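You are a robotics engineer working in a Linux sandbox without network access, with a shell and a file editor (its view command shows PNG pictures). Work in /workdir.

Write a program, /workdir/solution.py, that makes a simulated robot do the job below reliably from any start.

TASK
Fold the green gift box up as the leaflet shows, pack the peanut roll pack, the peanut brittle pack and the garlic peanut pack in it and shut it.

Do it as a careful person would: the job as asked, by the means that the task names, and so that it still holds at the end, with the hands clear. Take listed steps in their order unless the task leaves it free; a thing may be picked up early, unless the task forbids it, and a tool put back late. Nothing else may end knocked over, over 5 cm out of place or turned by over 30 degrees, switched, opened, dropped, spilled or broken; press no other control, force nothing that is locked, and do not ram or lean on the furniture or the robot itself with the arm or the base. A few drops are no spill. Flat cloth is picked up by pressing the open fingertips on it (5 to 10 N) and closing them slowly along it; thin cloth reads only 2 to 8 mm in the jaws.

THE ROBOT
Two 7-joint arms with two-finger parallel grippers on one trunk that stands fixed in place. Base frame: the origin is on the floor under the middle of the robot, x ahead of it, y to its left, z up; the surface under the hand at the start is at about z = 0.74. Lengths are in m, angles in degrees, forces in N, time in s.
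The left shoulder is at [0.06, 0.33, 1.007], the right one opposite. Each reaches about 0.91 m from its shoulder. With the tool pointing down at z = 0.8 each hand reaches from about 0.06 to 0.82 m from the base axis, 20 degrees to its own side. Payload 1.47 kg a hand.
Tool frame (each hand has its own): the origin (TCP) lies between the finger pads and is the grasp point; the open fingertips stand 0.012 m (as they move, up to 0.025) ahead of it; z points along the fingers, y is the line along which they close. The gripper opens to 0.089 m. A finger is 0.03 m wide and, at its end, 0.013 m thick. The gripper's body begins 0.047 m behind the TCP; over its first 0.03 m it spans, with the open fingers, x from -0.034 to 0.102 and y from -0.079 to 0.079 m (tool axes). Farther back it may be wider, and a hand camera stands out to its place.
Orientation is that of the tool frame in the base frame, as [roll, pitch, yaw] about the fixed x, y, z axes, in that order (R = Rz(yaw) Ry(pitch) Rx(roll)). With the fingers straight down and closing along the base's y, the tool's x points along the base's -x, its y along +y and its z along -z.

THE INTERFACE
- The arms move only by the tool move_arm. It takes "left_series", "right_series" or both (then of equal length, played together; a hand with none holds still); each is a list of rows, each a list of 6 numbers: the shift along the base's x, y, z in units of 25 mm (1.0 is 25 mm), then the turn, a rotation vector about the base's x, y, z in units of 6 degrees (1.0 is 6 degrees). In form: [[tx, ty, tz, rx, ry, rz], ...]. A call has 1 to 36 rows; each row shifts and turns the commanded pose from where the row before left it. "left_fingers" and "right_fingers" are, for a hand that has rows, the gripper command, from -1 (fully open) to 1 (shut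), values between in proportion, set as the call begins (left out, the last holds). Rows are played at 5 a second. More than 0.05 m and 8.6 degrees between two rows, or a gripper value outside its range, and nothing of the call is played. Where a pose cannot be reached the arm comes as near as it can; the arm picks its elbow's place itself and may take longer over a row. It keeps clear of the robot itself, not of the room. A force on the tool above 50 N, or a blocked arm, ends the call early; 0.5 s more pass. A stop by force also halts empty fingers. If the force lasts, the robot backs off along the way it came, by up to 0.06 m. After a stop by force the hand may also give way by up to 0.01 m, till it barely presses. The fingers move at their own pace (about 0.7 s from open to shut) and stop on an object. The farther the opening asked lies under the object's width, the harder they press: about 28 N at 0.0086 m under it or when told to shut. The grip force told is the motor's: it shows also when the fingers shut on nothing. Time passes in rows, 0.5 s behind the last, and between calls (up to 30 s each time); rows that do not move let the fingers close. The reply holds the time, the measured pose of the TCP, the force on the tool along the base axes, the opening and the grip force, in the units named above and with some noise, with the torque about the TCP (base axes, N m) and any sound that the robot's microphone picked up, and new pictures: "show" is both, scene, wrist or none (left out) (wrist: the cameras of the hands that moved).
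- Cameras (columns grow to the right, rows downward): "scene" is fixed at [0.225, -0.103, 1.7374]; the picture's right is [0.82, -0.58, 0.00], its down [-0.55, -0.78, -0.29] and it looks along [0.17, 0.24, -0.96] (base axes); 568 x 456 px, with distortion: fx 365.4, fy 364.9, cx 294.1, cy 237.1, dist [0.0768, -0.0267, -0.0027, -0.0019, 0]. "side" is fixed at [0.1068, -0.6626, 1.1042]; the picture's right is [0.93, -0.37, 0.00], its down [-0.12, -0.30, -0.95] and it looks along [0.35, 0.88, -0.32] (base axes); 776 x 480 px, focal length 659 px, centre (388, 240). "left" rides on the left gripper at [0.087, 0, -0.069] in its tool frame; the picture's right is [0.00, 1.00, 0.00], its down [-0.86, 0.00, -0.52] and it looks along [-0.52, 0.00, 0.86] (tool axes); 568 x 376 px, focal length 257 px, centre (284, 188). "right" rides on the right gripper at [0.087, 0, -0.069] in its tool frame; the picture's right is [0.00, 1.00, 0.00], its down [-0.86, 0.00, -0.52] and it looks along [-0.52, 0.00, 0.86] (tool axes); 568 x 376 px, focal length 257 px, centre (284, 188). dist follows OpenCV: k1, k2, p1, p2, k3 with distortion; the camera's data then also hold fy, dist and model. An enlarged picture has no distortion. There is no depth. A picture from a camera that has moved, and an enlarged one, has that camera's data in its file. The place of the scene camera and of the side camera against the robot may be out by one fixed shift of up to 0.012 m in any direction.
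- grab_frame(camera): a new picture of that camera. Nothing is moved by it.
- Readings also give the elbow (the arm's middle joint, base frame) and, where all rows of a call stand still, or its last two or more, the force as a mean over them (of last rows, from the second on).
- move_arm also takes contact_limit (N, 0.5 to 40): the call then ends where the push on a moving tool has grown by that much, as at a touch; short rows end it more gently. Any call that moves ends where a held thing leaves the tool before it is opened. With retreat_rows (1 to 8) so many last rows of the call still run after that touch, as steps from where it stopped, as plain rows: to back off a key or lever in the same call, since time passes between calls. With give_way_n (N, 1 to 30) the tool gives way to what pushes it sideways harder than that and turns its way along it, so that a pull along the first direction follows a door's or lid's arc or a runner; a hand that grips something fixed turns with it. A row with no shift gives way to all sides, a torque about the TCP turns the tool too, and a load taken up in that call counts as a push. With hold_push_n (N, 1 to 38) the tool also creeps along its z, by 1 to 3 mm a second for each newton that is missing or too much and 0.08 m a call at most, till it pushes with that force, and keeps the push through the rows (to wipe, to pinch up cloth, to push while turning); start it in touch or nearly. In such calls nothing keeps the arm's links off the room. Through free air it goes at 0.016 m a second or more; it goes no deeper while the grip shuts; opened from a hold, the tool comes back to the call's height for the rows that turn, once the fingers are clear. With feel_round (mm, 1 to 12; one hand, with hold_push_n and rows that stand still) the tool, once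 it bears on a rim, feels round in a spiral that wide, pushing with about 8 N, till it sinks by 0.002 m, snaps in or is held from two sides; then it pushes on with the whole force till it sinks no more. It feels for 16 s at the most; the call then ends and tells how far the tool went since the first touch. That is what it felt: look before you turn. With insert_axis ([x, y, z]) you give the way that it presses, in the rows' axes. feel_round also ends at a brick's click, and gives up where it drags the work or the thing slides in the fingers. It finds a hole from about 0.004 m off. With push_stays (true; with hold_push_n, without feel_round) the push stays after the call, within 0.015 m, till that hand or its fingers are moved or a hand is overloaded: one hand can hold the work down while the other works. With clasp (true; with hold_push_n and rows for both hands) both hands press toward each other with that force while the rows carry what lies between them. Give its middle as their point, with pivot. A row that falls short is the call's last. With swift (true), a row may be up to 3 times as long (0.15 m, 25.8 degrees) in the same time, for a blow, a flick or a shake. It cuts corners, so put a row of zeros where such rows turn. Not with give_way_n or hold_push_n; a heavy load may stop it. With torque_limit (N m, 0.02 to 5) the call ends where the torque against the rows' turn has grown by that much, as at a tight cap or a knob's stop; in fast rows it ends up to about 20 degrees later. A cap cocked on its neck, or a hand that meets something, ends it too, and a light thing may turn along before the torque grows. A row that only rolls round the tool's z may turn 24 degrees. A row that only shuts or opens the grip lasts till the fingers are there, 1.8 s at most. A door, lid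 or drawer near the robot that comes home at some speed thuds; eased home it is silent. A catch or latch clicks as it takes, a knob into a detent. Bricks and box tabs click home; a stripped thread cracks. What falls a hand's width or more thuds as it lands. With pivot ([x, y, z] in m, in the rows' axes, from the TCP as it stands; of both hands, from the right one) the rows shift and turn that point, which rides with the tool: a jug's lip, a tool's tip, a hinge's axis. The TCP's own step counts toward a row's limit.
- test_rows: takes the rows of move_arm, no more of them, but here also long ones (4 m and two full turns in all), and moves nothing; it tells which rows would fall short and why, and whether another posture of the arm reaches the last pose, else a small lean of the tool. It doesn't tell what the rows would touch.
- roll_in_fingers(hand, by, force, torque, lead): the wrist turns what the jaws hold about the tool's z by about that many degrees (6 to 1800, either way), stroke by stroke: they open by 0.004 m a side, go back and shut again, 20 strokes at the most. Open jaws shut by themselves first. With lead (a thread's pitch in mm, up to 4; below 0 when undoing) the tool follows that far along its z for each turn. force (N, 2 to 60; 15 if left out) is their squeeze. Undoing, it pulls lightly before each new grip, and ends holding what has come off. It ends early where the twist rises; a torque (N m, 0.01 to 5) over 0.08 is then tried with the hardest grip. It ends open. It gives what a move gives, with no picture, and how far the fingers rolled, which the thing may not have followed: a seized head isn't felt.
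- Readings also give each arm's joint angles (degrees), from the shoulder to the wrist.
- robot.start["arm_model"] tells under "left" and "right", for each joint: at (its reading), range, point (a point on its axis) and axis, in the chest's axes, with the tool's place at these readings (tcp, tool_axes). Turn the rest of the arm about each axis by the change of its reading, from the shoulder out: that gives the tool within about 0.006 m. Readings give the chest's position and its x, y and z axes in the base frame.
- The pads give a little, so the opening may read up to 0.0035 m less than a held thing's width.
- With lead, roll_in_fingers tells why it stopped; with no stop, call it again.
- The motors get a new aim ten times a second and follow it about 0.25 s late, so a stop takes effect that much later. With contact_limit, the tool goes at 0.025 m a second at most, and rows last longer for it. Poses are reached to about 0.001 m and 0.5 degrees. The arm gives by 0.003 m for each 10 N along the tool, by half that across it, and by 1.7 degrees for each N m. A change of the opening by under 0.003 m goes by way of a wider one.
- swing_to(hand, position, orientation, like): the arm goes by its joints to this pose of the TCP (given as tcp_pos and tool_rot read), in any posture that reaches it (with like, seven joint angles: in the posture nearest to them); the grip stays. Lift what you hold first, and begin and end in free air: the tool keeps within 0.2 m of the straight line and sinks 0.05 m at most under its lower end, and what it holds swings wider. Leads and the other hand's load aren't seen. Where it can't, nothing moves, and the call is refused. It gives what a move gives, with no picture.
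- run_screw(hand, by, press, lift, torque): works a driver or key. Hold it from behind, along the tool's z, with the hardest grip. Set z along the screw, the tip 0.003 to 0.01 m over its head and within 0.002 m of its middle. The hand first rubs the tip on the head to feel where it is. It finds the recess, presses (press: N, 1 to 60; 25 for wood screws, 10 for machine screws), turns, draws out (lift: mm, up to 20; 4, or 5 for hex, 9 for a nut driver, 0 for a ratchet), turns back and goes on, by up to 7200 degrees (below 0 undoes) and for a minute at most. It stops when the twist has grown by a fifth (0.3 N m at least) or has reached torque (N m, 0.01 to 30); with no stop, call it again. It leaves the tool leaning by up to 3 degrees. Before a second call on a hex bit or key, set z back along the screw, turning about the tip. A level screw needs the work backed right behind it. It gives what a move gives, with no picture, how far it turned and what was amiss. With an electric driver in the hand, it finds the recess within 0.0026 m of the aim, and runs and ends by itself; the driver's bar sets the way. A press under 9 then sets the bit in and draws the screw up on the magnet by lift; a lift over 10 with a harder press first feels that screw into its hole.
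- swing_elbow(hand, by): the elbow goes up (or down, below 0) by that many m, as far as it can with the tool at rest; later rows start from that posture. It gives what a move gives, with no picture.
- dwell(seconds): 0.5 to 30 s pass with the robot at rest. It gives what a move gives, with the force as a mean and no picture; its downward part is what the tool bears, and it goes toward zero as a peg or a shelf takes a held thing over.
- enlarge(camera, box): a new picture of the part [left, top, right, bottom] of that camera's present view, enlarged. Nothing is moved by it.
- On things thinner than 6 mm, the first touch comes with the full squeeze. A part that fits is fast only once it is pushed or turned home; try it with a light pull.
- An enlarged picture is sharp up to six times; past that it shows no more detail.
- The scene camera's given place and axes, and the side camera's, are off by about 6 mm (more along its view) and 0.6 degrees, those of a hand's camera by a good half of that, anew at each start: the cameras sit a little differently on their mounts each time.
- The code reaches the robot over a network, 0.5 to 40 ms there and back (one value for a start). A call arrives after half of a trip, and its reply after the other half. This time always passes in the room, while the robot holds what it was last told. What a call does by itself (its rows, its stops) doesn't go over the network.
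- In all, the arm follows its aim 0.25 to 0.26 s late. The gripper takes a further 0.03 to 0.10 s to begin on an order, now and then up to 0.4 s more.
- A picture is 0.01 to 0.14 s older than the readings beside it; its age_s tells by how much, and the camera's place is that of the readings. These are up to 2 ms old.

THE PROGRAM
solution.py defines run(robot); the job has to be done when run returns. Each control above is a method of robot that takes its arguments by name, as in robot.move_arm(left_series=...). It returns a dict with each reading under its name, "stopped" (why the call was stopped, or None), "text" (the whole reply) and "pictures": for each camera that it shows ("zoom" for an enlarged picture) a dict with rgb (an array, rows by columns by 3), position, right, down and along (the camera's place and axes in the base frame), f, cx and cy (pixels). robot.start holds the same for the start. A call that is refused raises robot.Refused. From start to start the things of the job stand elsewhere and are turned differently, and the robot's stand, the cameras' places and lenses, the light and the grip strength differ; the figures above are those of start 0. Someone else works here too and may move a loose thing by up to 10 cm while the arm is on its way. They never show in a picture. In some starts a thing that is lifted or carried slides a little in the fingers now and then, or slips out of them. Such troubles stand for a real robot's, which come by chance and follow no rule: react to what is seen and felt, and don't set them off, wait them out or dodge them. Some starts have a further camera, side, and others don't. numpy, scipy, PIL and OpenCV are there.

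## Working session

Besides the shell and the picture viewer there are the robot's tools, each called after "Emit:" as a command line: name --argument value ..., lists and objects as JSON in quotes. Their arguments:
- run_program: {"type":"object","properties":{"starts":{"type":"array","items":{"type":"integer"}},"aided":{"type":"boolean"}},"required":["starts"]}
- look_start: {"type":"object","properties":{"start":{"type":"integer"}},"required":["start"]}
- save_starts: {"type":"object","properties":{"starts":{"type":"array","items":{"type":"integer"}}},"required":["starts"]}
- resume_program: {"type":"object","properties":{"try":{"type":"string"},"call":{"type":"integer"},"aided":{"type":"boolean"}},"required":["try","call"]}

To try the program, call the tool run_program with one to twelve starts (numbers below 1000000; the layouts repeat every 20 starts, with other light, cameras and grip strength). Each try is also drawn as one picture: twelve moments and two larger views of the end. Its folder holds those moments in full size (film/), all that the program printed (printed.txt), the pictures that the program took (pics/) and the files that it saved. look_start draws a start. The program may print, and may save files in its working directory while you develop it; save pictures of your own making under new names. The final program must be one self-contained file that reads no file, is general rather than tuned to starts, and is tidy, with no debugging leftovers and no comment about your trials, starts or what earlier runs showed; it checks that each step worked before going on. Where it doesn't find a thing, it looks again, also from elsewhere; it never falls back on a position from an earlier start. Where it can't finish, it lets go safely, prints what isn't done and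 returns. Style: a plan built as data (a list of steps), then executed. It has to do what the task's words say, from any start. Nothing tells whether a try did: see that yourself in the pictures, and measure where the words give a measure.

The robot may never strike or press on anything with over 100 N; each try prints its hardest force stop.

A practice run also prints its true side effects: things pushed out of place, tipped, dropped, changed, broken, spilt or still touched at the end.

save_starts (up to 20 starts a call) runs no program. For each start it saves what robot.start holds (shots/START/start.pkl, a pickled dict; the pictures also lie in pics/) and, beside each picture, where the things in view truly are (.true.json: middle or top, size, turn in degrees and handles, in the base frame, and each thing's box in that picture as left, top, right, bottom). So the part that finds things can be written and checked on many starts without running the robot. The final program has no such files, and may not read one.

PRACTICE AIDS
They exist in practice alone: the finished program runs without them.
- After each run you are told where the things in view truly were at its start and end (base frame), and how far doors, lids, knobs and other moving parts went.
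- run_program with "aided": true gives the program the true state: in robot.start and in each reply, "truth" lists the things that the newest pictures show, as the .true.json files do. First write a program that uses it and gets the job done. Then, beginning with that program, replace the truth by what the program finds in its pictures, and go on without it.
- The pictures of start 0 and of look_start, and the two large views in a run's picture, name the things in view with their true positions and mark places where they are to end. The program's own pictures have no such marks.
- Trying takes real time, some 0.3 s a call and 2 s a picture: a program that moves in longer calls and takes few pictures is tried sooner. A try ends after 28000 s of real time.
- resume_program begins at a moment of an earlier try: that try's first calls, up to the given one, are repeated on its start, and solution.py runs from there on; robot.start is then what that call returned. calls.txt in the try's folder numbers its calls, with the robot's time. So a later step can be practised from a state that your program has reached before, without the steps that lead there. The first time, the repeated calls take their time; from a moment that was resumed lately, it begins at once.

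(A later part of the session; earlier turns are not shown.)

```bash
cd /workdir/dev/n; cat place.py; cat sight.py
```

```text
# ---------------------------------------------------------------- where the box lies for each part of the job

MAP_ORIGIN, MAP_CELL, MAP_SHAPE = vec(0.1, -0.6), 0.005, (170, 270)
GRID = np.stack(np.meshgrid(np.arange(0.28, 0.645, 0.01), np.arange(-0.1, 0.425, 0.01), np.arange(-140, 21, 5.0),
                            indexing='ij'), axis=-1)
PLACES = GRID.reshape(-1, 3)

# poses: the hands' most awkward poses; rim, feet: points (x, y, room) of the card and of the fingers on the
# table, with the room that each of them needs
Stage = namedtuple('Stage', 'poses rim feet yaw')
Room = namedtuple('Room', 'card feet')


def both(*arguments):
    return [(hand, sided(hand, *arguments)) for hand in HANDS]


def rim_of(right_half, room=0.012):
    return [(s * x, y, room) for x, y in right_half for s in (-1, 1)]


SIDES_RIM = rim_of([(0.211, -0.049), (0.211, 0), (0.211, 0.049), (0.155, -0.054), (0.155, 0.054)])
BLANK_RIM = SIDES_RIM + rim_of([(0.03, -0.11), (0.1, -0.11), (0.14, -0.093), (0.14, 0.093), (0.135, 0.155),
                                (0.135, 0.192), (0.075, 0.26), (0.025, 0.2665)])
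WALLS_RIM = SIDES_RIM + rim_of([(0.03, -0.06), (0.14, -0.065), (0.14, 0.065), (0.135, 0.1), (0.04, 0.11)])
BOX_RIM = rim_of([(0.03, -0.055), (0.094, -0.055), (0.094, 0), (0.094, 0.055), (0.03, 0.055)])
ROLL_POSE = ((0.091, 0.028, 0.02), -90, (0, -40))
WALLS_STAGE = Stage(
    [('right', FRONT_EDGE.inside(-0.012)), ('right', FRONT_EDGE.pose(-0.04, 0.02)), ('left', TUCK_EDGE.inside(-0.012)),
     ('right', Pose((0.19, 0, 0), 0, (15, 0))), ('left', Pose((-0.045, -0.07, 0.11), 0, (0, -25))),
     ('left', Pose((-0.04, 0.03, 0.03), 90, (-12, 0)))],
    BLANK_RIM, [(0.028, -0.137, 0.025), (0.028, 0.293, 0.04)] + rim_of([(0.09, -0.05)], 0.02), -55)
SIDES_STAGE = Stage(
    both((0.238, 0, 0), 180) + both((0.15, 0.1, 0.04), -115, (45, 15))
    + [(hand, pose) for hand in HANDS for pose in (ear_pose(hand, -1, 80, 0), on_floor(hand), on_inner_wall(hand, 0))]
    + [('left', SIDE_FOOT.inside(0))],
    WALLS_RIM, rim_of([(0.238, 0)], 0.03) + rim_of([(0.2, 0.1), (0.15, 0.1), (0.05, 0.12), (0.15, -0.09)], 0.02), -90)
BOX_FEET = rim_of([(0.094, -0.055), (0.094, 0.055), (0, -0.06)], 0.03) + rim_of([(0.14, 0.13), (0.05, 0.13)], 0.02)
ROLL_STAGE = {
    hand: Stage([(hand, sided(hand, *ROLL_POSE)), (hand, standing_up(hand)[0]), (OTHER[hand], holder)],
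                BOX_RIM, BOX_FEET + [(0.2 * SIGN[hand], 0, 0.025)], -90)
    for hand, holder in (('right', Pose((-0.098, 0, 0.055), 180)), ('left', Pose((0.091, -0.012, 0.06), -90, (0, -12))))}
LID_STAGE = Stage(
    both((0.03, 0.06, 0.15), 180, (20, 0)) + both((0.15, 0.09, 0.12), -90, (45, 15))
    + [('right', Pose((-0.044, 0, 0.01), -90, (9, -8))), ('right', RIGHT_WALL),
       ('left', on_tuck({'back': 85}, 82, 62)), ('left', on_tuck({'back': 85}, 0, 5, 0.09)),
       ('left', Pose((-0.02, 0.11, 0.22), 180)), ('left', Pose((-0.02, -0.02, 0.07), 180, (0, -25)))],
    BOX_RIM, BOX_FEET, -85)


def placed(frames, point):
    c, s = cos(frames[:, 2]), sin(frames[:, 2])
    return np.stack([frames[:, 0] + c * point[0] - s * point[1], frames[:, 1] + s * point[0] + c * point[1]], axis=1)


def excess(amount, scale):
    return (np.maximum(amount, 0) / scale) ** 2


def strain(hand, pose, frames):
    """How hard the pose is for the arm, for each place of the box."""
    up = -attitude(pose.az, pose.lean)[:, 2]
    wrist = np.asarray(pose.point) + 0.271 * up
    arm = np.c_[placed(frames, wrist), np.full(len(frames), wrist[2])] - SHOULDER[hand]
    along = np.c_[placed(frames * (0, 0, 1), up), np.full(len(frames), up[2])]
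    rise = np.sum(arm * along, axis=1)
    length = np.linalg.norm(arm, axis=1)
    stretch = np.hypot(np.sqrt(length ** 2 - rise ** 2) - 0.076, rise)
    az = MIDDLE_AZ[hand] + wrap(pose.az + frames[:, 2] - MIDDLE_AZ[hand])
    roll = wrist_roll(hand, az, arm[:, 0], arm[:, 1])
    across = np.linalg.norm(arm + SHOULDER[hand] - SHOULDER[OTHER[hand]], axis=1)
    near = np.linalg.norm(placed(frames, pose.point) - SHOULDER[hand][:2], axis=1)
    return (excess(0.38 - across, 0.03) + excess(0.26 - across, 0.002) + excess(0.36 - near, 0.008)
            + excess(stretch - 0.55, 0.04) + excess(stretch - 0.615, 0.004) + excess(0.32 - stretch, 0.04)
            + excess(0.25 - stretch, 0.006) + excess(-182 - roll, 6) + excess(roll - 140, 6))


def crowding(room, rim, frames):
    """How far the points of the rim lack room on the table, for each place of the box."""
    total = np.zeros(len(frames))
    for x, y, needed in rim:
        cells = ((placed(frames, (x, y)) - MAP_ORIGIN) / MAP_CELL).T
        total += excess(needed - ndimage.map_coordinates(room, cells, order=1, mode='nearest'), 0.004)
    return total


def room_in(free):
    """Distances to the nearest thing or edge; the card, unlike a finger, may stick out over the table's near edge."""
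    x = MAP_ORIGIN[0] + MAP_CELL * np.arange(MAP_SHAPE[0])
    edge = x[np.argmax(free.any(axis=1))]
    brink = (x > max(edge - 0.07, 0.215)) & (x < edge + 0.015)
    return Room(*[MAP_CELL * (ndimage.distance_transform_edt(cells) - ndimage.distance_transform_edt(~cells))
                  for cells in (free | brink[:, None], free)])


def stage_cost(room, stage, frames):
    return (sum(strain(hand, pose, frames) for hand, pose in stage.poses) + crowding(room.card, stage.rim, frames)
            + crowding(room.feet, stage.feet, frames) + ((frames[:, 2] - stage.yaw) / 25) ** 2)


def cheapest_ways(toll, entry):
    """For each place of the grid, the least sum of tolls on a way there, with the entry fee of where it begins."""
    toll = toll.reshape(GRID.shape[:3])
    total = entry.reshape(toll.shape) + toll
    for _ in range(50):
        total = np.minimum(total, ndimage.minimum_filter(total, 3) + toll)
    return total


def way_back(total, cell):
    """The places from the start to that cell."""
    cells = [np.array(cell)]
    while total[tuple(cells[-1])] > total.min():
        corner = np.maximum(cells[-1] - 1, 0)
        near = total[tuple(slice(low, middle + 2) for low, middle in zip(corner, cells[-1]))]
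        cells.append(corner + np.unravel_index(np.argmin(near), near.shape))
    return GRID[tuple(np.transpose(cells[::-1]))]


def best_carry(room, stage, frame, box, gain, failed, shunned):
    """The best way to a better place for the stage, as (edges to clasp or None, places); None if none gains enough.

    `failed` are the clasps that did not work and `shunned` the places where a pose was out of reach.
    """
    def cost_at(frames):
        return stage_cost(room, stage, frames) + sum(
            (gain + 6) * np.exp(-np.sum(((frames - place) / (0.03, 0.03, 8)) ** 2, axis=1)) for place in shunned)

    now = cost_at(np.array([frame]))[0]
    cost = cost_at(PLACES) if now > gain else np.zeros(1)
    if cost.min() > now - gain:
        return None
    flat = box['front'] < 30
    rim = BLANK_RIM if box['back'] < 30 else BOX_RIM if box['right outer'] > 30 else WALLS_RIM
    apart = np.linalg.norm((PLACES - frame) / (0.01, 0.01, 5), axis=1)
    tight, tolls, ways = crowding(room.card, rim, PLACES), {}, []
    for edges in CLASPS if flat else [None]:
        poses = [(e.hand, e.inside(-e.room)) for e in edges] if flat else [('right', front_pinch(box))]
        feet = [(*pose.point[:2], 0.018) for _, pose in poses] if flat else []
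        tolls[edges] = (0.1 * sum(strain(hand, pose, PLACES) for hand, pose in poses) + 0.02 + 0.002 * apart
                        + 0.3 * (tight + crowding(room.feet, feet, PLACES)))
    cost = np.where(cost < now - gain, cost, 1e9)
    # The blank may take two carries, with a change of clasp between them.
    cost = np.min([cost] + [10 + cheapest_ways(toll, cost).ravel() for toll in tolls.values() if flat], axis=0)
    for edges, toll in tolls.items():
        total = cheapest_ways(toll, np.where(apart == apart.min(), 0, 1e9))
        worth = cost + total.ravel() + 30 * failed.count(edges)
        ways.append((worth.min(), edges, way_back(total, np.unravel_index(np.argmin(worth), total.shape))))
    worth, edges, way = min(ways, key=lambda option: option[0])
    if worth > now + 20:
        return None
    way = ndimage.uniform_filter1d(np.r_[[frame] * 2, way[1:-1], [way[-1]] * 3], 5, axis=0, mode='nearest')
    return edges, [tuple(place) for place in way[::-2][::-1]]


# ---------------------------------------------------------------- seeing

CAMERA_DOUBT = vec(0.003, 0.003, 0.007, 0.4, 0.4, 0.4)
CARD_COLOUR = vec(0.67, 1, 0.735)


def ramp(value, low, high):
    return np.clip((value - low) / (high - low), 0, 1)


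def sample(image, pixels):
    flat = pixels.reshape(-1, 2)
    return ndimage.map_coordinates(image, [flat[:, 1], flat[:, 0]], order=1, mode='nearest').reshape(pixels.shape[:-1])


def fill(image, polygon):
    cv2.fillPoly(image, [np.round(16 * np.clip(polygon, -5e3, 5e3)).astype(np.int32)], 1, shift=4)


class Camera:
    """How a hand's camera sits on its mount, as a shift and a turn, and the gains that take out its colour cast."""

    def __init__(self):
        self.error, self.gains = np.zeros(6), np.ones(3)

    def balance(self, views):
        card = np.median(np.concatenate([view.colours[view.green > 0.9] for view in views]), axis=0)
        self.gains = CARD_COLOUR * card[1] / card


class View:
    """A picture of a hand's camera."""

    def __init__(self, hand, picture, tool, opening, camera, leaflet):
        self.hand, self.error = hand, camera.error
        self.position, self.focal = np.array(picture['position']), picture['f']
        self.axes = np.array([picture['right'], picture['down'], picture['along']])
        self.middle = vec(picture['cx'], picture['cy']) - 0.5
        self.colours = cv2.GaussianBlur((picture['rgb'] * camera.gains).astype(np.float32), (0, 0), 0.7)
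        red, green, blue = np.moveaxis(self.colours, 2, 0)
        total = red + green + blue + 10
        self.tint, self.brightness = green - red, total / 3
        self.chroma = np.log((self.colours[..., :2] + 4) / (self.colours[..., 1:] + 4))
        self.green = ramp(self.tint / total, 0.03, 0.08) * ramp((green - blue) / total, 0, 0.04)
        self.clear = self._clear_of_fingers(tool, opening)
        self.prints = leaflet.prints_in(self) if leaflet else np.zeros_like(self.green)
        evidence = self.green * (1 - self.prints) - self.clear * (1 - self.green)
        self.evidence = cv2.resize(evidence, None, fx=0.5, fy=0.5, interpolation=cv2.INTER_AREA)

    def _clear_of_fingers(self, tool, opening):
        hidden = np.zeros(self.green.shape, np.uint8)
        for side in (-1, 1):
            finger = [(x, side * (opening / 2 + y), z) for x in (-0.018, 0.018) for y, z in (
                (-0.004, reach_of_tips(opening) + 0.003), (0.016, reach_of_tips(opening) + 0.003),
                (-0.004, -0.03), (0.018, -0.015), (0.04, -0.03))]
            fill(hidden, cv2.convexHull(self.pixels(tool[0] + np.array(finger) @ tool[1].T).astype(np.float32))[:, 0])
        hidden[[0, 1, -2, -1]] = hidden[:, [0, 1, -2, -1]] = 1
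        return 1 - hidden

    def pixels(self, points, error=None):
        error = self.error if error is None else error
        seen = (points - self.position) @ (turn(error[3:]) @ self.axes).T + error[:3]
        return self.middle + self.focal * seen[..., :2] / np.maximum(seen[..., 2:], 0.01)

    def on_plane(self, pixels, point, normal):
        """The points that the pixels show of a plane whose normal points to the camera's side."""
        axes = turn(self.error[3:]) @ self.axes
        origin = self.position - self.error[:3] @ axes
        rays = np.c_[(pixels - self.middle) / self.focal, np.ones(len(pixels))] @ axes
        return origin + rays * ((point - origin) @ normal / np.minimum(rays @ normal, -1e-3))[:, None]

    def on_level(self, pixels, height):
        return self.on_plane(pixels, vec(0, 0, TABLE + height), vec(0, 0, 1))

    def past_box(self, state):
        """The pixels that neither the box nor a finger hides."""
        return self.clear * (1 - cv2.dilate(self.silhouette(self.pixels(CORNERS.at(state)), 1), np.ones((9, 9))))

    def silhouette(self, corners, scale):
        image = np.zeros((int(self.green.shape[0] * scale), int(self.green.shape[1] * scale)), np.uint8)
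        for polygon in np.split((corners + 0.5) * scale - 0.5, CORNERS.breaks):
            fill(image, polygon)
        return image

    def overlap(self, states):
        """For each state, the green pixels less the other ones that the box would cover."""
        return np.array([4 * cv2.sumElems(self.evidence * self.silhouette(corners, 0.5))[0]
                         for corners in self.pixels(CORNERS.at(states))])

    def outline(self, state, reach):
        """The marks of the rim that lie on the silhouette, the way out at each, and where the green ends there."""
        pixels = self.pixels(RIM.at(state))
        ahead = self.pixels(RIM_AHEAD.at(state)) - pixels
        length = np.linalg.norm(ahead, axis=1, keepdims=True)
        out = ahead[:, ::-1] * (1, -1) / np.maximum(length, 1e-9)
        cover = self.silhouette(self.pixels(CORNERS.at(state)), 4)

        def across(image, steps, scale=1):
            return sample(image, (pixels[:, None] + np.asarray(steps)[:, None] * out[:, None] + 0.5) * scale - 0.5)

        out = out * np.where(across(cover, [2], 4) > 0, -1, 1)
        which = np.flatnonzero((across(cover, [0.5, 1.5, 3, 4.5], 4).max(axis=1) == 0) & (length[:, 0] > 0.1)
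                               & (across(cover, [-1, -2.5], 4).min(axis=1) > 0)
                               & (across(self.clear, [-2, 3]).min(axis=1) > 0)
                               & (across(self.prints, [0, 3]).max(axis=1) < 0.5))
        pixels, out = pixels[which], out[which]
        steps = np.arange(-reach - 2, reach + 2.1, 0.5)
        green = across(self.green, steps)
        drop = np.minimum(green[:, :-8], green[:, 2:-6]) - np.maximum(green[:, 7:-1], green[:, 8:])
        best = np.argmax(drop - 0.03 * np.abs(steps[4:-4]), axis=1)
        pixels = pixels + steps[4 + best][:, None] * out
        found = (drop[np.arange(len(best)), best] > 0.6) & (sample(self.prints, pixels) < 0.5)
        steps = np.arange(-2.5, 2.6, 0.5)
        slope = np.maximum(-np.diff(across(self.tint, steps), axis=1), 1e-6) ** 2
        pixels = pixels + (slope @ (steps[1:] - 0.25) / slope.sum(axis=1))[:, None] * out
        return which, out, pixels, found


class Leaflet:
    """Where the leaflet leans behind the box, and its green prints, which must not be taken for the box."""

    CELL, HALF_WIDTH, LEAN = 0.003, 0.42, 35

    def __init__(self, views, state):
        greens = [view.green * view.past_box(state) for view in views]
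        cells = np.mgrid[:110, :280].transpose(1, 2, 0) * self.CELL - (0, self.HALF_WIDTH)

        def projected(place, step):
            foot, axes = self.plane(place)
            points = foot + cells[::step, ::step] @ axes[:2]
            return np.array([sample(green, view.pixels(points)) for view, green in zip(views, greens)])

        def accord(place):
            seen = projected(place, 3)
            return (np.sum(seen.sum(axis=0) ** 2) - np.sum(seen ** 2)) / (seen.sum() + 50)

        x, yaw = max(((x, yaw) for x in np.arange(0.6, 0.9, 0.01) for yaw in range(-12, 13, 3)), key=accord)
        self.place = max(((x + dx, yaw + k) for dx in np.linspace(-0.006, 0.006, 5) for k in range(-2, 3)), key=accord)
        self.prints = cv2.dilate(ramp(projected(self.place, 1).max(axis=0), 0, 0.2), np.ones((5, 5)))

    def plane(self, place):
        """A point of the foot, and the directions up the sheet, along the foot and out of the sheet."""
        axes = np.array([(sin(self.LEAN), 0, cos(self.LEAN)), (0, 1, 0), (-cos(self.LEAN), 0, sin(self.LEAN))])
        return vec(place[0], 0.2, TABLE), axes @ about_z(place[1]).T

    def prints_in(self, view):
        foot, axes = self.plane(self.place)
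        rows, columns = np.indices(view.green.shape).reshape(2, -1)
        cells = ((view.on_plane(np.c_[columns, rows], foot, axes[2]) - foot) @ axes[:2].T + (0, self.HALF_WIDTH))
        return ndimage.map_coordinates(self.prints, cells.T / self.CELL, order=1).reshape(view.green.shape)


def merit(views, states, expected, doubt):
    strange = np.minimum(((states - expected) / doubt) ** 2, 9).sum(axis=1)
    return sum(view.overlap(states) for view in views) - 20 * strange


def rough_fit(views, state, expected, doubt):
    """Turns one hinge at a time, and shifts the box, so that its silhouettes cover the most green."""
    def varied(i, values):
        states = np.tile(state, (len(values), 1))
        states[:, i] = values
        return states[np.argmax(merit(views, states, expected, doubt))]

    for span in (1, 0.4):
        for i in (0, 1, 2, 0, 1):
            state = varied(i, state[i] + span * np.linspace(-1, 1, 11) * (15 if i == 2 else 0.025))
        for i in 3 + np.flatnonzero(doubt[3:] > 4):
            state = varied(i, np.r_[state[i], np.arange(-24, 145, 8)] if span == 1 else state[i] + np.arange(-16, 17, 4))
    return state


def fine_fit(views, state, expected, doubt, calibrate=False):
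    """Draws the silhouettes onto the edges of the green; returns the state and the share of them that it explains.

    With `calibrate`, the errors of the cameras are fitted too.
    """
    size = len(state)
    errors = {view.hand: view.error for view in views} if calibrate else {}
    values = np.concatenate([state, *errors.values()])
    expected = np.concatenate([expected, np.zeros(6 * len(errors))])
    doubt = np.concatenate([doubt, np.tile(CAMERA_DOUBT, len(errors))])
    nudge = np.r_[1e-4, 1e-4, np.full(size - 2, 0.05), np.tile(CAMERA_DOUBT / 20, len(errors))]
    for reach, spread in ((10, 5), (8, 3), (6, 2), (4, 1.2), (3, 0.8), (3, 0.8), (3, 0.8)):
        rows, gaps, marks = [], [], 0
        for view in views:
            which, out, edge, found = view.outline(values[:size], reach)
            marks += len(which)
            which, out, edge = which[found], out[found], edge[found]
            points = RIM.at(values[:size] + np.r_[np.zeros((1, size)), np.diag(nudge[:size])], which)
            offsets = np.sum((view.pixels(points) - edge) * out, axis=-1)
            row = np.zeros((len(which), len(values)))
            row[:, :size] = (offsets[1:] - offsets[0]).T
            for k, step in enumerate(np.diag(CAMERA_DOUBT / 20) if calibrate else []):
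                column = size + 6 * list(errors).index(view.hand) + k
                row[:, column] = np.sum((view.pixels(points[0], view.error + step) - edge) * out, axis=1) - offsets[0]
            rows.append(row / nudge)
            gaps.append(offsets[0])
        rows, gaps = np.concatenate(rows), np.concatenate(gaps)
        trust = 0.5 / (1 + (gaps / spread) ** 2) ** 2
        pull = 1 / (doubt ** 2 + (values - expected) ** 2 / 4)
        values = values - np.linalg.solve(rows.T @ (rows * trust[:, None]) + np.diag(pull),
                                          rows.T @ (trust * gaps) + pull * (values - expected))
        for error, fitted in zip(errors.values(), values[size:].reshape(-1, 6)):
            error[:] = fitted
    return values[:size], np.count_nonzero(np.abs(gaps) < 1.5) / max(marks, 60)


def likely_places(views, state):
    """Tries the box all over the table and returns the few places where it would cover the most green."""
    shape = INSIDE.at(np.r_[0, 0, 0, state[3:]])
    grid = np.array([(x, y, 0) for x in np.arange(0.24, 0.75, 0.015) for y in np.arange(-0.25, 0.55, 0.015)])
    places = []
    for yaw in range(-180, 180, 10):
        points = grid[:, None] + shape @ about_z(yaw).T
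        greens = sum(sample(view.evidence, view.pixels(points) / 2).sum(axis=1) for view in views)
        places.append(np.r_[grid[np.argmax(greens), :2], yaw, state[3:]])
    scores = sum(view.overlap(np.array(places)) for view in views)
    peaks = np.flatnonzero(scores == ndimage.maximum_filter1d(scores, 5, mode='wrap'))
    return [places[i] for i in sorted(peaks, key=lambda i: -scores[i])[:4]]


def best_fit(views, guesses, expected, doubt):
    """The best of the fits begun from each of the guesses, and the share of its outline that the pictures show."""
    fits = []
    for guess in guesses:
        state, share = fine_fit(views, rough_fit(views, guess, guess, doubt), guess, doubt)
        fits.append((merit(views, state[None], expected, doubt)[0] * (1 + 0.1 * share), state, share))
    return max(fits, key=lambda fit: fit[0])[1:]


TRAY_FLOOR = 0.004
CUBE = np.array([(x, y, z) for x in (-0.5, 0.5) for y in (-0.5, 0.5) for z in (0, 1)])
Pack = namedtuple('Pack', 'foot yaw size match')


def pack_colour(view, name):
    """The pixels in the colour of a pack: the roll is yellow, the brittle red and the garlic peanuts white."""
    hue, saturation, _ = np.moveaxis(cv2.cvtColor(view.colours, cv2.COLOR_RGB2HSV), 2, 0)
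    mask = {'roll': (hue > 36) & (hue < 66) & (saturation > 0.3),
            'brittle': (np.abs(wrap(hue + 4)) < 15) & (saturation > 0.4),
            'garlic': (saturation < 0.25) & (view.brightness > 80)}[name]
    mask = cv2.medianBlur((mask & (view.brightness > 30)).astype(np.uint8), 3)
    return cv2.morphologyEx(mask, cv2.MORPH_CLOSE, np.ones((5, 5)))


def shared_area(first, second):
    """The share of two convex outlines' joint area that lies in both."""
    common = cv2.intersectConvexConvex(first, second)[0]
    return common / (cv2.contourArea(first) + cv2.contourArea(second) - common)


def find_pack(view, name):
    """The patch of the pack's colour that has its shape best, lying flat or on its edge; None if there is none."""
    fits = []
    for patch in cv2.findContours(pack_colour(view, name), cv2.RETR_EXTERNAL, cv2.CHAIN_APPROX_SIMPLE)[0]:
        patch = cv2.convexHull(patch).astype(np.float32)
        middle, sides, angle = cv2.minAreaRect(1000 * view.on_level(patch[:, 0], 0.015)[:, :2].astype(np.float32))
        if not (28 < min(sides) < 85 and 70 < max(sides) < 135 and 200 < middle[0] < 850 and abs(middle[1]) < 550):
            continue
        for size, favour in ((PACK_SIZE, 1), (np.take(PACK_SIZE, [0, 2, 1]), 0.85)):
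            def misfit(place):
                corners = (CUBE * size) @ about_z(place[2]).T + vec(*place[:2] / 1000, TABLE + TRAY_FLOOR)
                return -shared_area(cv2.convexHull(view.pixels(corners).astype(np.float32)), patch)

            start = vec(*middle, angle + 90 * (sides[1] > sides[0]))
            fit = optimize.minimize(misfit, start, method='Nelder-Mead', options={
                'initial_simplex': start + np.r_[np.zeros((1, 3)), 6 * np.eye(3)], 'xatol': 0.1, 'fatol': 0.001})
            fits.append(Pack(vec(*fit.x[:2] / 1000, TRAY_FLOOR), fit.x[2], size, -fit.fun * favour))
    return max((pack for pack in fits if pack.match > 0.72), key=lambda pack: pack.match, default=None)


def packs_inside(views, frame):
    """The names of the packs that the pictures show in the box."""
    def area(view, name):
        rows, columns = np.nonzero(cv2.morphologyEx(pack_colour(view, name), cv2.MORPH_OPEN, np.ones((5, 5))) & view.clear)
        points = (view.on_level(np.c_[columns, rows], 0.022) - vec(*frame[:2], 0)) @ about_z(frame[2])
        points = points[(np.abs(points[:, 0]) < 0.09) & (np.abs(points[:, 1]) < 0.055)]
        return len(np.unique(np.round(points[:, :2] / 0.004), axis=0)) * 0.004 ** 2

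    return {name for name in SEATS if max(area(view, name) for view in views) > 0.3 * PACK_SIZE[0] * PACK_SIZE[1]}


def free_table(views, state, before=None):
    """For each cell of the map, whether it is bare wood or lies under the box.

    A map from `before` changes only where two pictures agree.
    """
    cells = np.stack(np.meshgrid(*map(np.arange, MAP_SHAPE), indexing='ij'), axis=-1)
    points = np.concatenate([MAP_ORIGIN + MAP_CELL * cells, np.full((*MAP_SHAPE, 1), TABLE)], axis=-1)
    box = np.zeros(MAP_SHAPE, np.uint8)
    for polygon in np.split((CORNERS.at(state)[:, :2] - MAP_ORIGIN) / MAP_CELL, CORNERS.breaks):
        fill(box, polygon[:, ::-1])
    gap = MAP_CELL * ndimage.distance_transform_edt(1 - box)
    votes = np.zeros(MAP_SHAPE)
    for view in views:
        pixels = view.pixels(points)
        seen = sample(view.past_box(state), pixels) > 0
        chroma = np.stack([sample(view.chroma[..., k], pixels) for k in (0, 1)], axis=-1)
        beside = seen & (gap > 0.01) & (gap < 0.04)
        if np.count_nonzero(beside) > 200:
            wood = np.all(np.abs(chroma - np.median(chroma[beside], axis=0)) < (0.13, 0.17), axis=-1)
            brightness = sample(view.brightness, pixels)
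            lit = brightness > (0.55 if before is None else 0.2) * np.median(brightness[beside])
            votes += seen * np.where(wood & lit, 1, -0.8)
    if before is not None:
        taken = ndimage.binary_opening(votes < -1, np.ones((4, 4)))
        return before & ~taken | ndimage.binary_opening(votes > 1, np.ones((4, 4))) & (before.mean(axis=1) > 0.3)[:, None]
    free = ndimage.binary_opening((votes > 0) | (gap < np.where(votes < 0, 0.008, 0.025)), np.ones((3, 3)))
    free[:np.argmax(free[:, 110:220].mean(axis=1) > 0.6)] = False
    return free
```

```bash
cd /workdir; cat dev/lg.sh; cat dev/n/vt.py; cat dev/n/plantest.py; ls runs | tail -15; tail -12 runs/060_start38/log.txt | cut -c1-260
```

```text
#!/bin/bash
# lg.sh run from to [all]
awk -v a=$2 -v b=$3 -v all=$4 '{n=$2+0} $1!="held" && n>=a && n<=b && (all!="" || $1==">" || $1=="!!" || $1=="#")' /workdir/runs/$1/log.txt | sed -E 's/\(the readings are.*//; s/; the commanded pose.*//; s/ real=[0-9]+//; s/\[\(.*//; s/ +/ /g; s/\[ /[/g; s/\. / /g; s/\.\]/]/g; s/the //g; s/to a handy place //; s/stopped in row/row/' | cut -c1-190
# dev: offline vision tests on k*.pk2
import sys,glob,pickle,time,re,numpy as np,cv2
D='/workdir/dev/n/'
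exec(''.join(open(D+f).read() for f in ('head.py','rig.py','shape.py','folds.py','place.py','sight.py','job.py')))
np.set_printoptions(precision=2,suppress=True,linewidth=220)
def load(f,gains=None,leaflet=None):
    d=pickle.load(open(glob.glob(f)[0],'rb')); d['cams']={h:Camera() for h in HANDS}
    for h,c in d['cams'].items(): c.error=d['errors'][h]; c.gains=gains if gains is not None else d['gains'][h] if 'gains' in d else np.ones(3)
    d['views']=[View(*r,d['cams'][r[0]],leaflet) for r in d['raw']]; return d
def draw(v,state,reach=3,k=2):
    im=cv2.resize(np.clip(v.colours,0,255).astype('u1')[...,::-1],None,fx=k,fy=k,interpolation=cv2.INTER_CUBIC)
    for poly in np.split((v.pixels(CORNERS.at(state))+.5)*k-.5,CORNERS.breaks): cv2.polylines(im,[np.round(poly*16).astype('i4')],True,(255,0,255),1,cv2.LINE_AA,4)
    w,o,e,fo=v.outline(state,reach); p=v.pixels(RIM.at(state))[w]
    for a,b,g in zip(e,p,fo): cv2.circle(im,tuple(np.round((((a if g else b)+.5)*k-.5)*16).astype(int).tolist()),20,(0,255,255) if g else (0,0,255),-1,cv2.LINE_AA,4)
    return im
def topview(V,free,step=.0035):
    X,Y=np.meshgrid(np.arange(.9,.12,-step),np.arange(.65,-.55,-step),indexing='ij'); P=np.stack([X,Y,X*0+TABLE],-1); acc=0; n=0
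    for v in V:
        px=v.pixels(P); w=sample(v.clear,px)[...,None]*1.; acc=acc+w*np.stack([sample(v.colours[...,k],px) for k in (2,1,0)],-1); n=n+w
    im=(acc/np.maximum(n,1)).astype('u1'); F=ndimage.map_coordinates(free*1.,[(X-.1)/.005,(Y+.6)/.005],order=1)>.5
    im[F^ndimage.binary_erosion(F)]=(255,255,0); return im
def tile(ims,c,out='/workdir/v/m.png'):
    ims=list(ims)+[ims[0]*0]*(-len(ims)%c); cv2.imwrite(out,np.vstack([np.hstack(ims[i:i+c]) for i in range(0,len(ims),c)]))
exec(open('/workdir/dev/n/vt.py').read())
import os
ims=[]; 
for s in map(int,sys.argv[1:]):
    fs=sorted(glob.glob(f'/workdir/runs/0[5-9]*_start{s}/k*survey.pk2'))
    if not fs: continue
    d=load(fs[-1]); room=Room(*d['room']); im=topview(d['views'],room.feet>0); st=d['seen']; frame=(st[0],st[1],wrap(st[2]+60)-60)
    def px(P): return np.c_[(.65-P[:,1])/.0035,(.9-P[:,0])/.0035]
    box=dict.fromkeys(HINGES,0.); out=f'{s} {np.round(frame,2)}'
    for name,stage,upd,c in (('W',WALLS_STAGE,{},(0,0,255)),('S',SIDES_STAGE,dict(front=76,back=76),(255,0,255)),('R',ROLL_STAGE['right'],{'right outer':45},0),('L',ROLL_STAGE['left'],{},0),('P',LID_STAGE,{'left top':88},(255,255,255))):
        box.update(upd)
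        for k in range(3):
            t=time.time(); r=best_carry(room,stage,frame,box,3,[],[])
            if r is None: break
            e,way=r; W=np.array(way); rim=BLANK_RIM if box['back']<30 else BOX_RIM if box['right outer']>30 else WALLS_RIM
            clear=min(ndimage.map_coordinates(room.card,((placed(W[1:],p)-MAP_ORIGIN)/MAP_CELL).T,order=1).min() for p in rim) if len(W)>1 else 1
            frame=way[-1]; out+=' |%s%s %.0f,%.0f,%.0f'%(name,'' if e is None else CLASPS.index(e),frame[0]*100,frame[1]*100,frame[2])+(' gap%.0f'%(clear*1000))*int(clear<.01)
            if e is not None:
                out+=' st%.0f'%max(strain(x.hand,x.inside(0),W).max() for x in e)
                for x in e: cv2.polylines(im,[np.round(px(placed(W,x.inside(0).point))).astype('i4')],False,(0,255,255),1)
        out+=' c%.0f'%stage_cost(room,stage,np.array([frame]))[0]
        if c:
            S=np.r_[frame,[box[h] if name!='P' else 90 for h in HINGES]]
            for poly in np.split(px(CORNERS.at(S)),CORNERS.breaks): cv2.polylines(im,[np.round(poly).astype('i4')],True,c,1)
    print(out); cv2.putText(im,str(s),(5,20),0,.7,(255,255,255),2); ims.append(im)
tile(ims,4)
059_start2
059_start3
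059_start8
060_start20
060_start21
060_start22
060_start23
060_start25
060_start28
060_start32
060_start33
060_start34
060_start37
060_start38
060_start39
survey q1.00 [ 442.  178. -114.] (array([ 0.5, -0. ]), np.float64(0.5))
# 21 move the box to a handy place for the long walls t=35 real=63
   !! 33 stopped in row 1 (right hand): the force on the tool passed its limit at 50 N (the readings are from after the stop); the commanded pose is now the measured one
   !! 35 right hand out of reach, approached as far as the arm can: row 13 (row 13: the arm is stretched; short by 0.008 m and 0.0 degrees)
```

```bash
cd /workdir; grep -n -B3 -A3 "50 N\|above 50" runs/060_start{20,25,32,38}/log.txt | cut -c1-300 | sed 's/runs.060_start//; s/.log.txt//' | head -70
```

```text
20-1-survey q0.99 [472. 223.  19.] (array([-0.6, -0.6]), np.float64(0.4))
20-2-# 21 move the box to a handy place for the long walls t=35 real=57
20:3:   !! 30 stopped in row 5 (left hand): the force on the tool passed its limit at 50 N (the readings are from after the stop); the commanded pose is now the measured one
20-4-   . 30 halt [0 2 1] [-1 -1  1] [ 46 274   1] [  13 -132    1] 0.0 0.1 [-77.  17.  50. 142. -33.  31. -74.] [ 10.  62.  53.  78. -53.  67. -34.]
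20-5-   = 32  (array([-4.4, -5.3]), -4)
20-6- > 46 look q1.00 [473. 223.  20.] moved [ 0.7 -0.2] 0  |  E[-1.  -0.2] 1  
--
25-38-# 247 stand the right inner wall up t=494 real=862
25-39- > 269 look q0.90 [515. 115. -89.] moved [2.7 0.7] -0 F69 B68 L7 T11 LFE77 LBE77 LO50 LI34 RBE79 RI48 |  E[1.7 1.2] -0 L=10 T=6 
25-40-# 269 raise the right outer wall t=538 real=976
25:41:   !! 277 stopped in row 1 (left hand): the force on the tool passed its limit at 50 N (the readings are from after the stop); the commanded pose is now the measured one
25-42-   . 277 halt [0 0 0] [0 0 0] [-15   3   4] [155 -19  30] 49.4 1.9 [-20.  29.  39. 126. -13.  28. -63.] [ -8.  33.  45. 114. -33.  46.  55.]
25-43-   = 279 LO=51 LBE=79 RI=80 LFE=75 RT=8 RFE=86 F=68 RBE=76 B=66 (array([ 0.3, -1.2]), 0)
25-44- > 292 look q0.86 [517. 120. -90.] moved [-4.9  2.1] -1 F68 B68 L8 T5 LFE78 LBE78 LO57 LI23 RBE78 RI45 |  E[0.7 1.2] -0 LO=50 LI=30 
--
32-1-survey q1.00 [437. 211.  28.] (array([-0.7,  0. ]), np.float64(0.6))
32-2-# 21 move the box to a handy place for the long walls t=33 real=53
32:3:   !! 29 stopped in row 3 (left hand): the force on the tool passed its limit at 50 N (the readings are from after the stop); the commanded pose is now the measured one
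32-4-   . 29 halt [-2  2  1] [-1 -2  2] [ 39 281   1] [  22 -126    1] 0.0 0.0 [-50.  -2.  23. 160.  -4.  22. -88.] [-104.  -58.  134.   81.   41.   60.  -91.]
32-5-   = 31  (array([-0.3,  0.1]), -3)
32-6- > 44 look q1.00 [437. 210.  28.] moved [-0.5 -0.3] 0  |  E[-0.6  0.9] -0  
32-7-# 44 move the box to a handy place for the long walls t=73 real=129
32:8:   !! 53 stopped in row 5 (left hand): the force on the tool passed its limit at 50 N (the readings are from after the stop); the commanded pose is now the measured one
32-9-   . 53 halt [0 2 2] [-1 -1  2] [ 62 283   1] [  14 -121    1] 0.3 0.0 [-40.   2.  13. 156.  -6.  22. -92.] [ 11.  59.  51.  82. -50.  64. -38.]
32-10-   = 55  (array([1.2, 6.7]), -7)
32-11- > 69 look q1.00 [438. 210.  28.] moved [ 1.  -0.6] -0  |  E[-0.5  0.7] -0  
--
38-1-survey q1.00 [ 442.  178. -114.] (array([ 0.5, -0. ]), np.float64(0.5))
38-2-# 21 move the box to a handy place for the long walls t=35 real=63
38:3:   !! 33 stopped in row 1 (right hand): the force on the tool passed its limit at 50 N (the readings are from after the stop); the commanded pose is now the measured one
38-4-   !! 35 right hand out of reach, approached as far as the arm can: row 13 (row 13: the arm is stretched; short by 0.008 m and 0.0 degrees)
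```

```bash
cd /workdir; sed -n 20,40p runs/060_start38/calls.txt | cut -c1-330; cat runs/060_start38/printed.txt | cut -c1-200; sed -n 28,32p runs/060_start20/calls.txt | cut -c1-400; sed -n 275,279p runs/060_start25/calls.txt | cut -c1-400
```

```text
20 35.1 s grab_frame
21 35.2 s grab_frame
22 44.0 s swing_to
23 47.8 s swing_to
24 50.2 s move_arm
25 53.1 s move_arm
26 55.8 s move_arm
27 57.1 s move_arm
28 59.3 s move_arm
29 60.6 s move_arm
30 61.9 s move_arm
31 66.7 s move_arm
32 68.1 s move_arm
33 69.3 s move_arm
34 70.5 s move_arm
35 73.6 s move_arm
Stopped: stopped in row 1 (right hand): the force on the tool passed its limit at 50 N (the readings are from after the stop); the commanded pose is now the measured one. Not done: raise the front wal
END 35 t=74 real=131
28 52.9 s move_arm
29 54.2 s move_arm
30 55.6 s move_arm
31 55.7 s enlarge
32 55.7 s enlarge
275 554.2 s move_arm
276 555.5 s move_arm
277 556.5 s move_arm
278 556.5 s enlarge
279 556.5 s enlarge
```

```bash
cd /workdir; for s in 20 22 25 32 33; do echo "== $s"; cat runs/060_start$s/printed.txt | cut -c1-170; done; dev/lg.sh 060_start22 0 130 | cut -c1-170
```

```text
== 20
Trying to move the box to a handy place for the long walls: stopped in row 5 (left hand): the force on the tool passed its limit at 50 N (the readings are from after the 
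The box is folded, packed and shut.
END 588 t=1149 real=2066
== 22
Trying to stand the left inner wall up: a finger does not stand on the bare table.
Trying to stand the left inner wall up: a finger does not stand on the bare table.
Trying to stand the left inner wall up: a finger does not stand on the bare table.
Trying to stand the left inner wall up: a finger does not stand on the bare table.
Stopped: I could not stand the left inner wall up. Not done: raise the left outer wall; raise the right outer wall; roll the right inner wall over till its tabs click; ro
END 282 t=567 real=971
== 25
Trying to raise the right outer wall: stopped in row 1 (left hand): the force on the tool passed its limit at 50 N (the readings are from after the stop); the commanded p
Stopped: I could not fold the tuck flap. Not done: fold the tuck flap; shut the lid.
END 615 t=1160 real=2096
== 32
Trying to move the box to a handy place for the long walls: stopped in row 3 (left hand): the force on the tool passed its limit at 50 N (the readings are from after the 
Trying to move the box to a handy place for the long walls: stopped in row 5 (left hand): the force on the tool passed its limit at 50 N (the readings are from after the 
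Trying to move the box to a handy place for the long walls: stopped in row 4 (left hand): the arm was blocked (arm near the other arm); the commanded pose is now the meas
Stopped: I could not fold the tuck flap. Not done: fold the tuck flap; shut the lid.
END 667 t=1215 real=2189
== 33
Trying to stand the right inner wall up: the card is not between the fingers.
Trying to shut the lid: the lid stops too high.
Trying to shut the lid: the lid meets no stop.
Trying to shut the lid: the lid meets no stop.
Stopped: I could not shut the lid. Not done: shut the lid.
END 759 t=1362 real=2469
# 21 move box for long walls t=34
 > 39 look q0.99 [430 221 -65] moved [-0.5 0.2] 0 | E[0.4 -0.2] 0 
# 39 move box for long walls t=70
 > 55 look q0.99 [459 190 -40] moved [-1 -0.5] 0 | E[0.4 -0.6] 0 
# 55 raise front wall t=108
 > 78 look q0.98 [456 189 -40] moved [-1.1 -2.9] -0 F77 | E[-0.4 -0.7] -0 
# 78 stand tuck flap up t=160
 > 101 look q0.98 [461 196 -38] moved [-1.1 8.6] 2 F77 T63 | E[0.5 -0.9] -0 
# 101 raise back wall t=211
 !! 108 right hand out of reach, approached as far as arm can: row 8 (row 8: arm is stretched; short by 0.005 m and 0.0 degrees)
 !! 119 row 4 (right hand): held thing left tool
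 !! 121 right hand out of reach, approached as far as arm can: row 9 (row 9: arm is stretched; short by 0.01 m and 0.0 degrees)
 !! 122 right hand out of reach, approached as far as arm can: row 1 (row 1: arm is stretched; short by 0.014 m and 0.0 degrees)
 > 129 look q0.95 [460 197 -38] moved [-1.9 0.2] 0 F77 B53 L9 T9 RW-5 | E[0.1 -0.8] -0 LW=0 RW=0 
# 129 crease back wall t=266
```

```bash
cd /workdir; dev/lg.sh 060_start22 130 290 all | cut -c1-190; echo; dev/lg.sh 060_start25 500 620 all | cut -c1-190 | tail -32
```

```text
 !! 131 right hand out of reach, approached as far as arm can: row 8 (row 8: arm is stretched; short by 0.007 m and 0.0 degrees)
 !! 139 right hand out of reach, approached as far as arm can: row 9 (row 9: arm is stretched; short by 0.017 m and 0.0 degrees)
 !! 140 right hand out of reach, approached as far as arm can: row 1 (row 1: arm is stretched; short by 0.009 m and 0.0 degrees)
 > 147 look q0.76 [458 195 -38] moved [0.4 -2.7] 1 F71 B73 L16 T6 | E[0.2 0.1] 0 B=76 L=11 
# 147 move box for sides t=313
 > 161 look q0.81 [493 268 -89] moved [1.7 3 ] 1 F68 B75 L10 LI-6 RO-6 RI14 | E[0.7 3 ] 1 B=72 T=6 LO=0 LW=0 
# 161 fold left ears in t=338
  169 ear [0 0 0] [1 -1 8] [-185 41 76] [27 3 5] 0.0 50.1
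 = 171 B=65 F=71 LBE=75 RBE=-4 L=11 (array([-0.7, -4 ]), 0)
  174 ear [-1 0 0] [1 1 6] [-170 -50 83] [28 4 5] 0.0 50.1
 = 176 B=65 F=71 RBE=-4 LFE=77 L=11 (array([1.3, -0 ]), -2)
 > 186 look q0.72 [494 266 -91] moved [2.2 0.7] -2 F70 B67 L9 T7 LFE75 LBE76 RO-6 RI14 | E[0.8 0.8] 0 
# 186 fold right ears in t=395
  193 ear [1 -5 18] [-1 0 1] [-28 3 5] [186 46 74] 51.5 0.3
 = 195 B=60 F=71 LBE=75 RBE=77 LFE=77 L=10 (array([-0.8, -0.8]), -1)
  198 ear [0 -4 18] [0 0 1] [-28 4 5] [168 -40 83] 50.8 0.3
 = 200 B=60 F=71 LBE=75 LFE=77 L=10 RFE=78 (array([-0.8, 0.2]), 0)
 !! 201 row 5 (left hand): held thing left tool
 > 211 look q0.78 [494 267 -91] moved [-0.9 -0.2] -0 F72 B60 L11 T6 LFE75 LBE76 RFE78 RBE79 | E[0.9 -0.4] -0 
# 211 stand left inner wall up t=443
  217 halt [0 -2 3] [3 -10 28] [-238 0 0] [236 2 12] 0.1 0.0 [-61 27 40 127 -33 36 -88] [-95 -48 127 102 46 55 -76]
 = 219 LBE=75 RBE=77 LFE=77 RFE=78 (array([-0.9, 0.4]), 0)
 > 230 look q0.78 [493 267 -91] moved [-0 -0.1] -0 F73 B60 L11 T6 LFE76 LBE77 RFE78 RBE78 | E[0.9 -0.5] -0 
# 230 stand left inner wall up t=475
  235 halt [-1 1 2] [7 -12 30] [-238 1 1] [238 1 12] 0.2 0.2 [-62 27 41 127 -34 36 -88] [-96 -48 127 102 45 55 -77]
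 = 237 LBE=75 RBE=77 LFE=77 RFE=78 (array([-0.9, 0.5]), 0)
 > 247 look q0.78 [493 267 -91] moved [-0.2 0 ] 0 F72 B60 L11 T6 LFE76 LBE77 RFE79 RBE79 | E[0.7 -0.5] -0 
# 247 stand left inner wall up t=505
  252 halt [1 0 3] [5 -6 29] [-238 0 1] [237 2 12] 0.3 0.0 [-63 27 42 127 -34 36 -88] [-95 -48 127 102 45 55 -76]
 = 254 LBE=75 RBE=77 LFE=77 RFE=78 (array([-0.7, 0.5]), 0)
 > 264 look q0.78 [493 267 -91] moved [0.2 0 ] 0 F72 B60 L11 T6 LFE76 LBE77 RFE79 RBE79 | E[0.9 -0.5] -0 
# 264 stand left inner wall up t=535
  269 halt [0 -1 2] [6 -10 30] [-238 -1 1] [238 1 12] 0.0 0.0 [-62 27 40 127 -34 36 -88] [-95 -48 126 102 46 55 -77]
 = 271 LBE=75 RBE=77 LFE=77 RFE=78 (array([-0.9, 0.5]), 0)
 > 281 look q0.78 [493 267 -91] moved [0.1 -0.2] -0 F73 B60 L12 T6 LFE76 LBE77 RFE79 RBE79 | E[1 -0.7] -0 

 > 504 look q0.85 [480 49 -85] moved [-0 0.1] -0 F86 B83 T19 LW4 RW9 | E[0.4 0.1] 0 L=2 T=6 LW=-1 RW=1 
# 504 fold right lid wing t=930
  512 wing [-2 0 10] [1 0 0] [-30 59 149] [60 31 118] 2.5 0.4
 > 522 look q0.82 [479 48 -85] moved [0.5 -1.1] -1 F85 B85 RW91 | E[0.1 0.1] 1 
# 522 fold left lid wing t=978
  531 wing [0 0 -1] [1 0 5] [-57 27 117] [30 61 150] 0.2 1.8
 > 542 look q0.83 [479 49 -85] moved [-1 0.4] 0 F85 B85 LW90 RW92 | E[0 0.4] -0 
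# 542 fold tuck flap t=1036
  548 tuck turned [-1 5 4] [2 -3 1] [-41 125 120] [91 -21 30] 2.0 6.7
 = 550 RI=94 RT=87 LW=88 F=84 B=84 L=-52 T=128 RW=92 (array([-0.2, -2.4]), 0)
 > 560 look q0.80 [478 50 -85] moved [-1.4 -1.6] 0 F86 B84 L-19 T33 LW89 RW92 | E[-0.3 -0.3] 0 T=67 
# 560 fold tuck flap t=1066
  566 tuck turned [1 -2 1] [0 1 1] [-40 122 116] [89 -19 31] 2.1 6.8
 = 568 RI=94 RT=87 LW=88 F=84 B=83 L=-58 T=132 (array([-1.6, 1.5]), 0)
 > 578 look q0.83 [476 51 -84] moved [-1.2 -1.1] 0 F86 B83 L-23 T39 LW89 RW93 | E[0.6 -0.6] -0 T=75 
# 578 fold tuck flap t=1097
  584 tuck turned [1 0 1] [0 0 1] [-41 122 115] [91 -20 35] 2.1 6.7
 = 586 RI=95 RT=86 LW=88 F=84 B=83 L=-58 T=133 (array([0.3, -0.5]), 0)
 > 596 look q0.82 [475 51 -84] moved [0.4 -1.2] 1 F85 B85 L-24 T36 LW89 RW93 | E[0.1 -0.7] 0 T=76 
# 596 fold tuck flap t=1129
  602 tuck turned [-1 1 3] [1 -1 -1] [-40 122 115] [93 -21 34] 0.0 6.9
 = 604 RI=95 RT=86 LW=88 F=84 B=86 L=-57 T=157 RW=92 (array([0.8, -0.4]), 1)
 > 614 look q0.82 [475 50 -83] moved [1.1 -0 ] 0 F85 B85 L-25 T37 LW89 RW93 | E[0.2 -0.6] 1 T=87 
```

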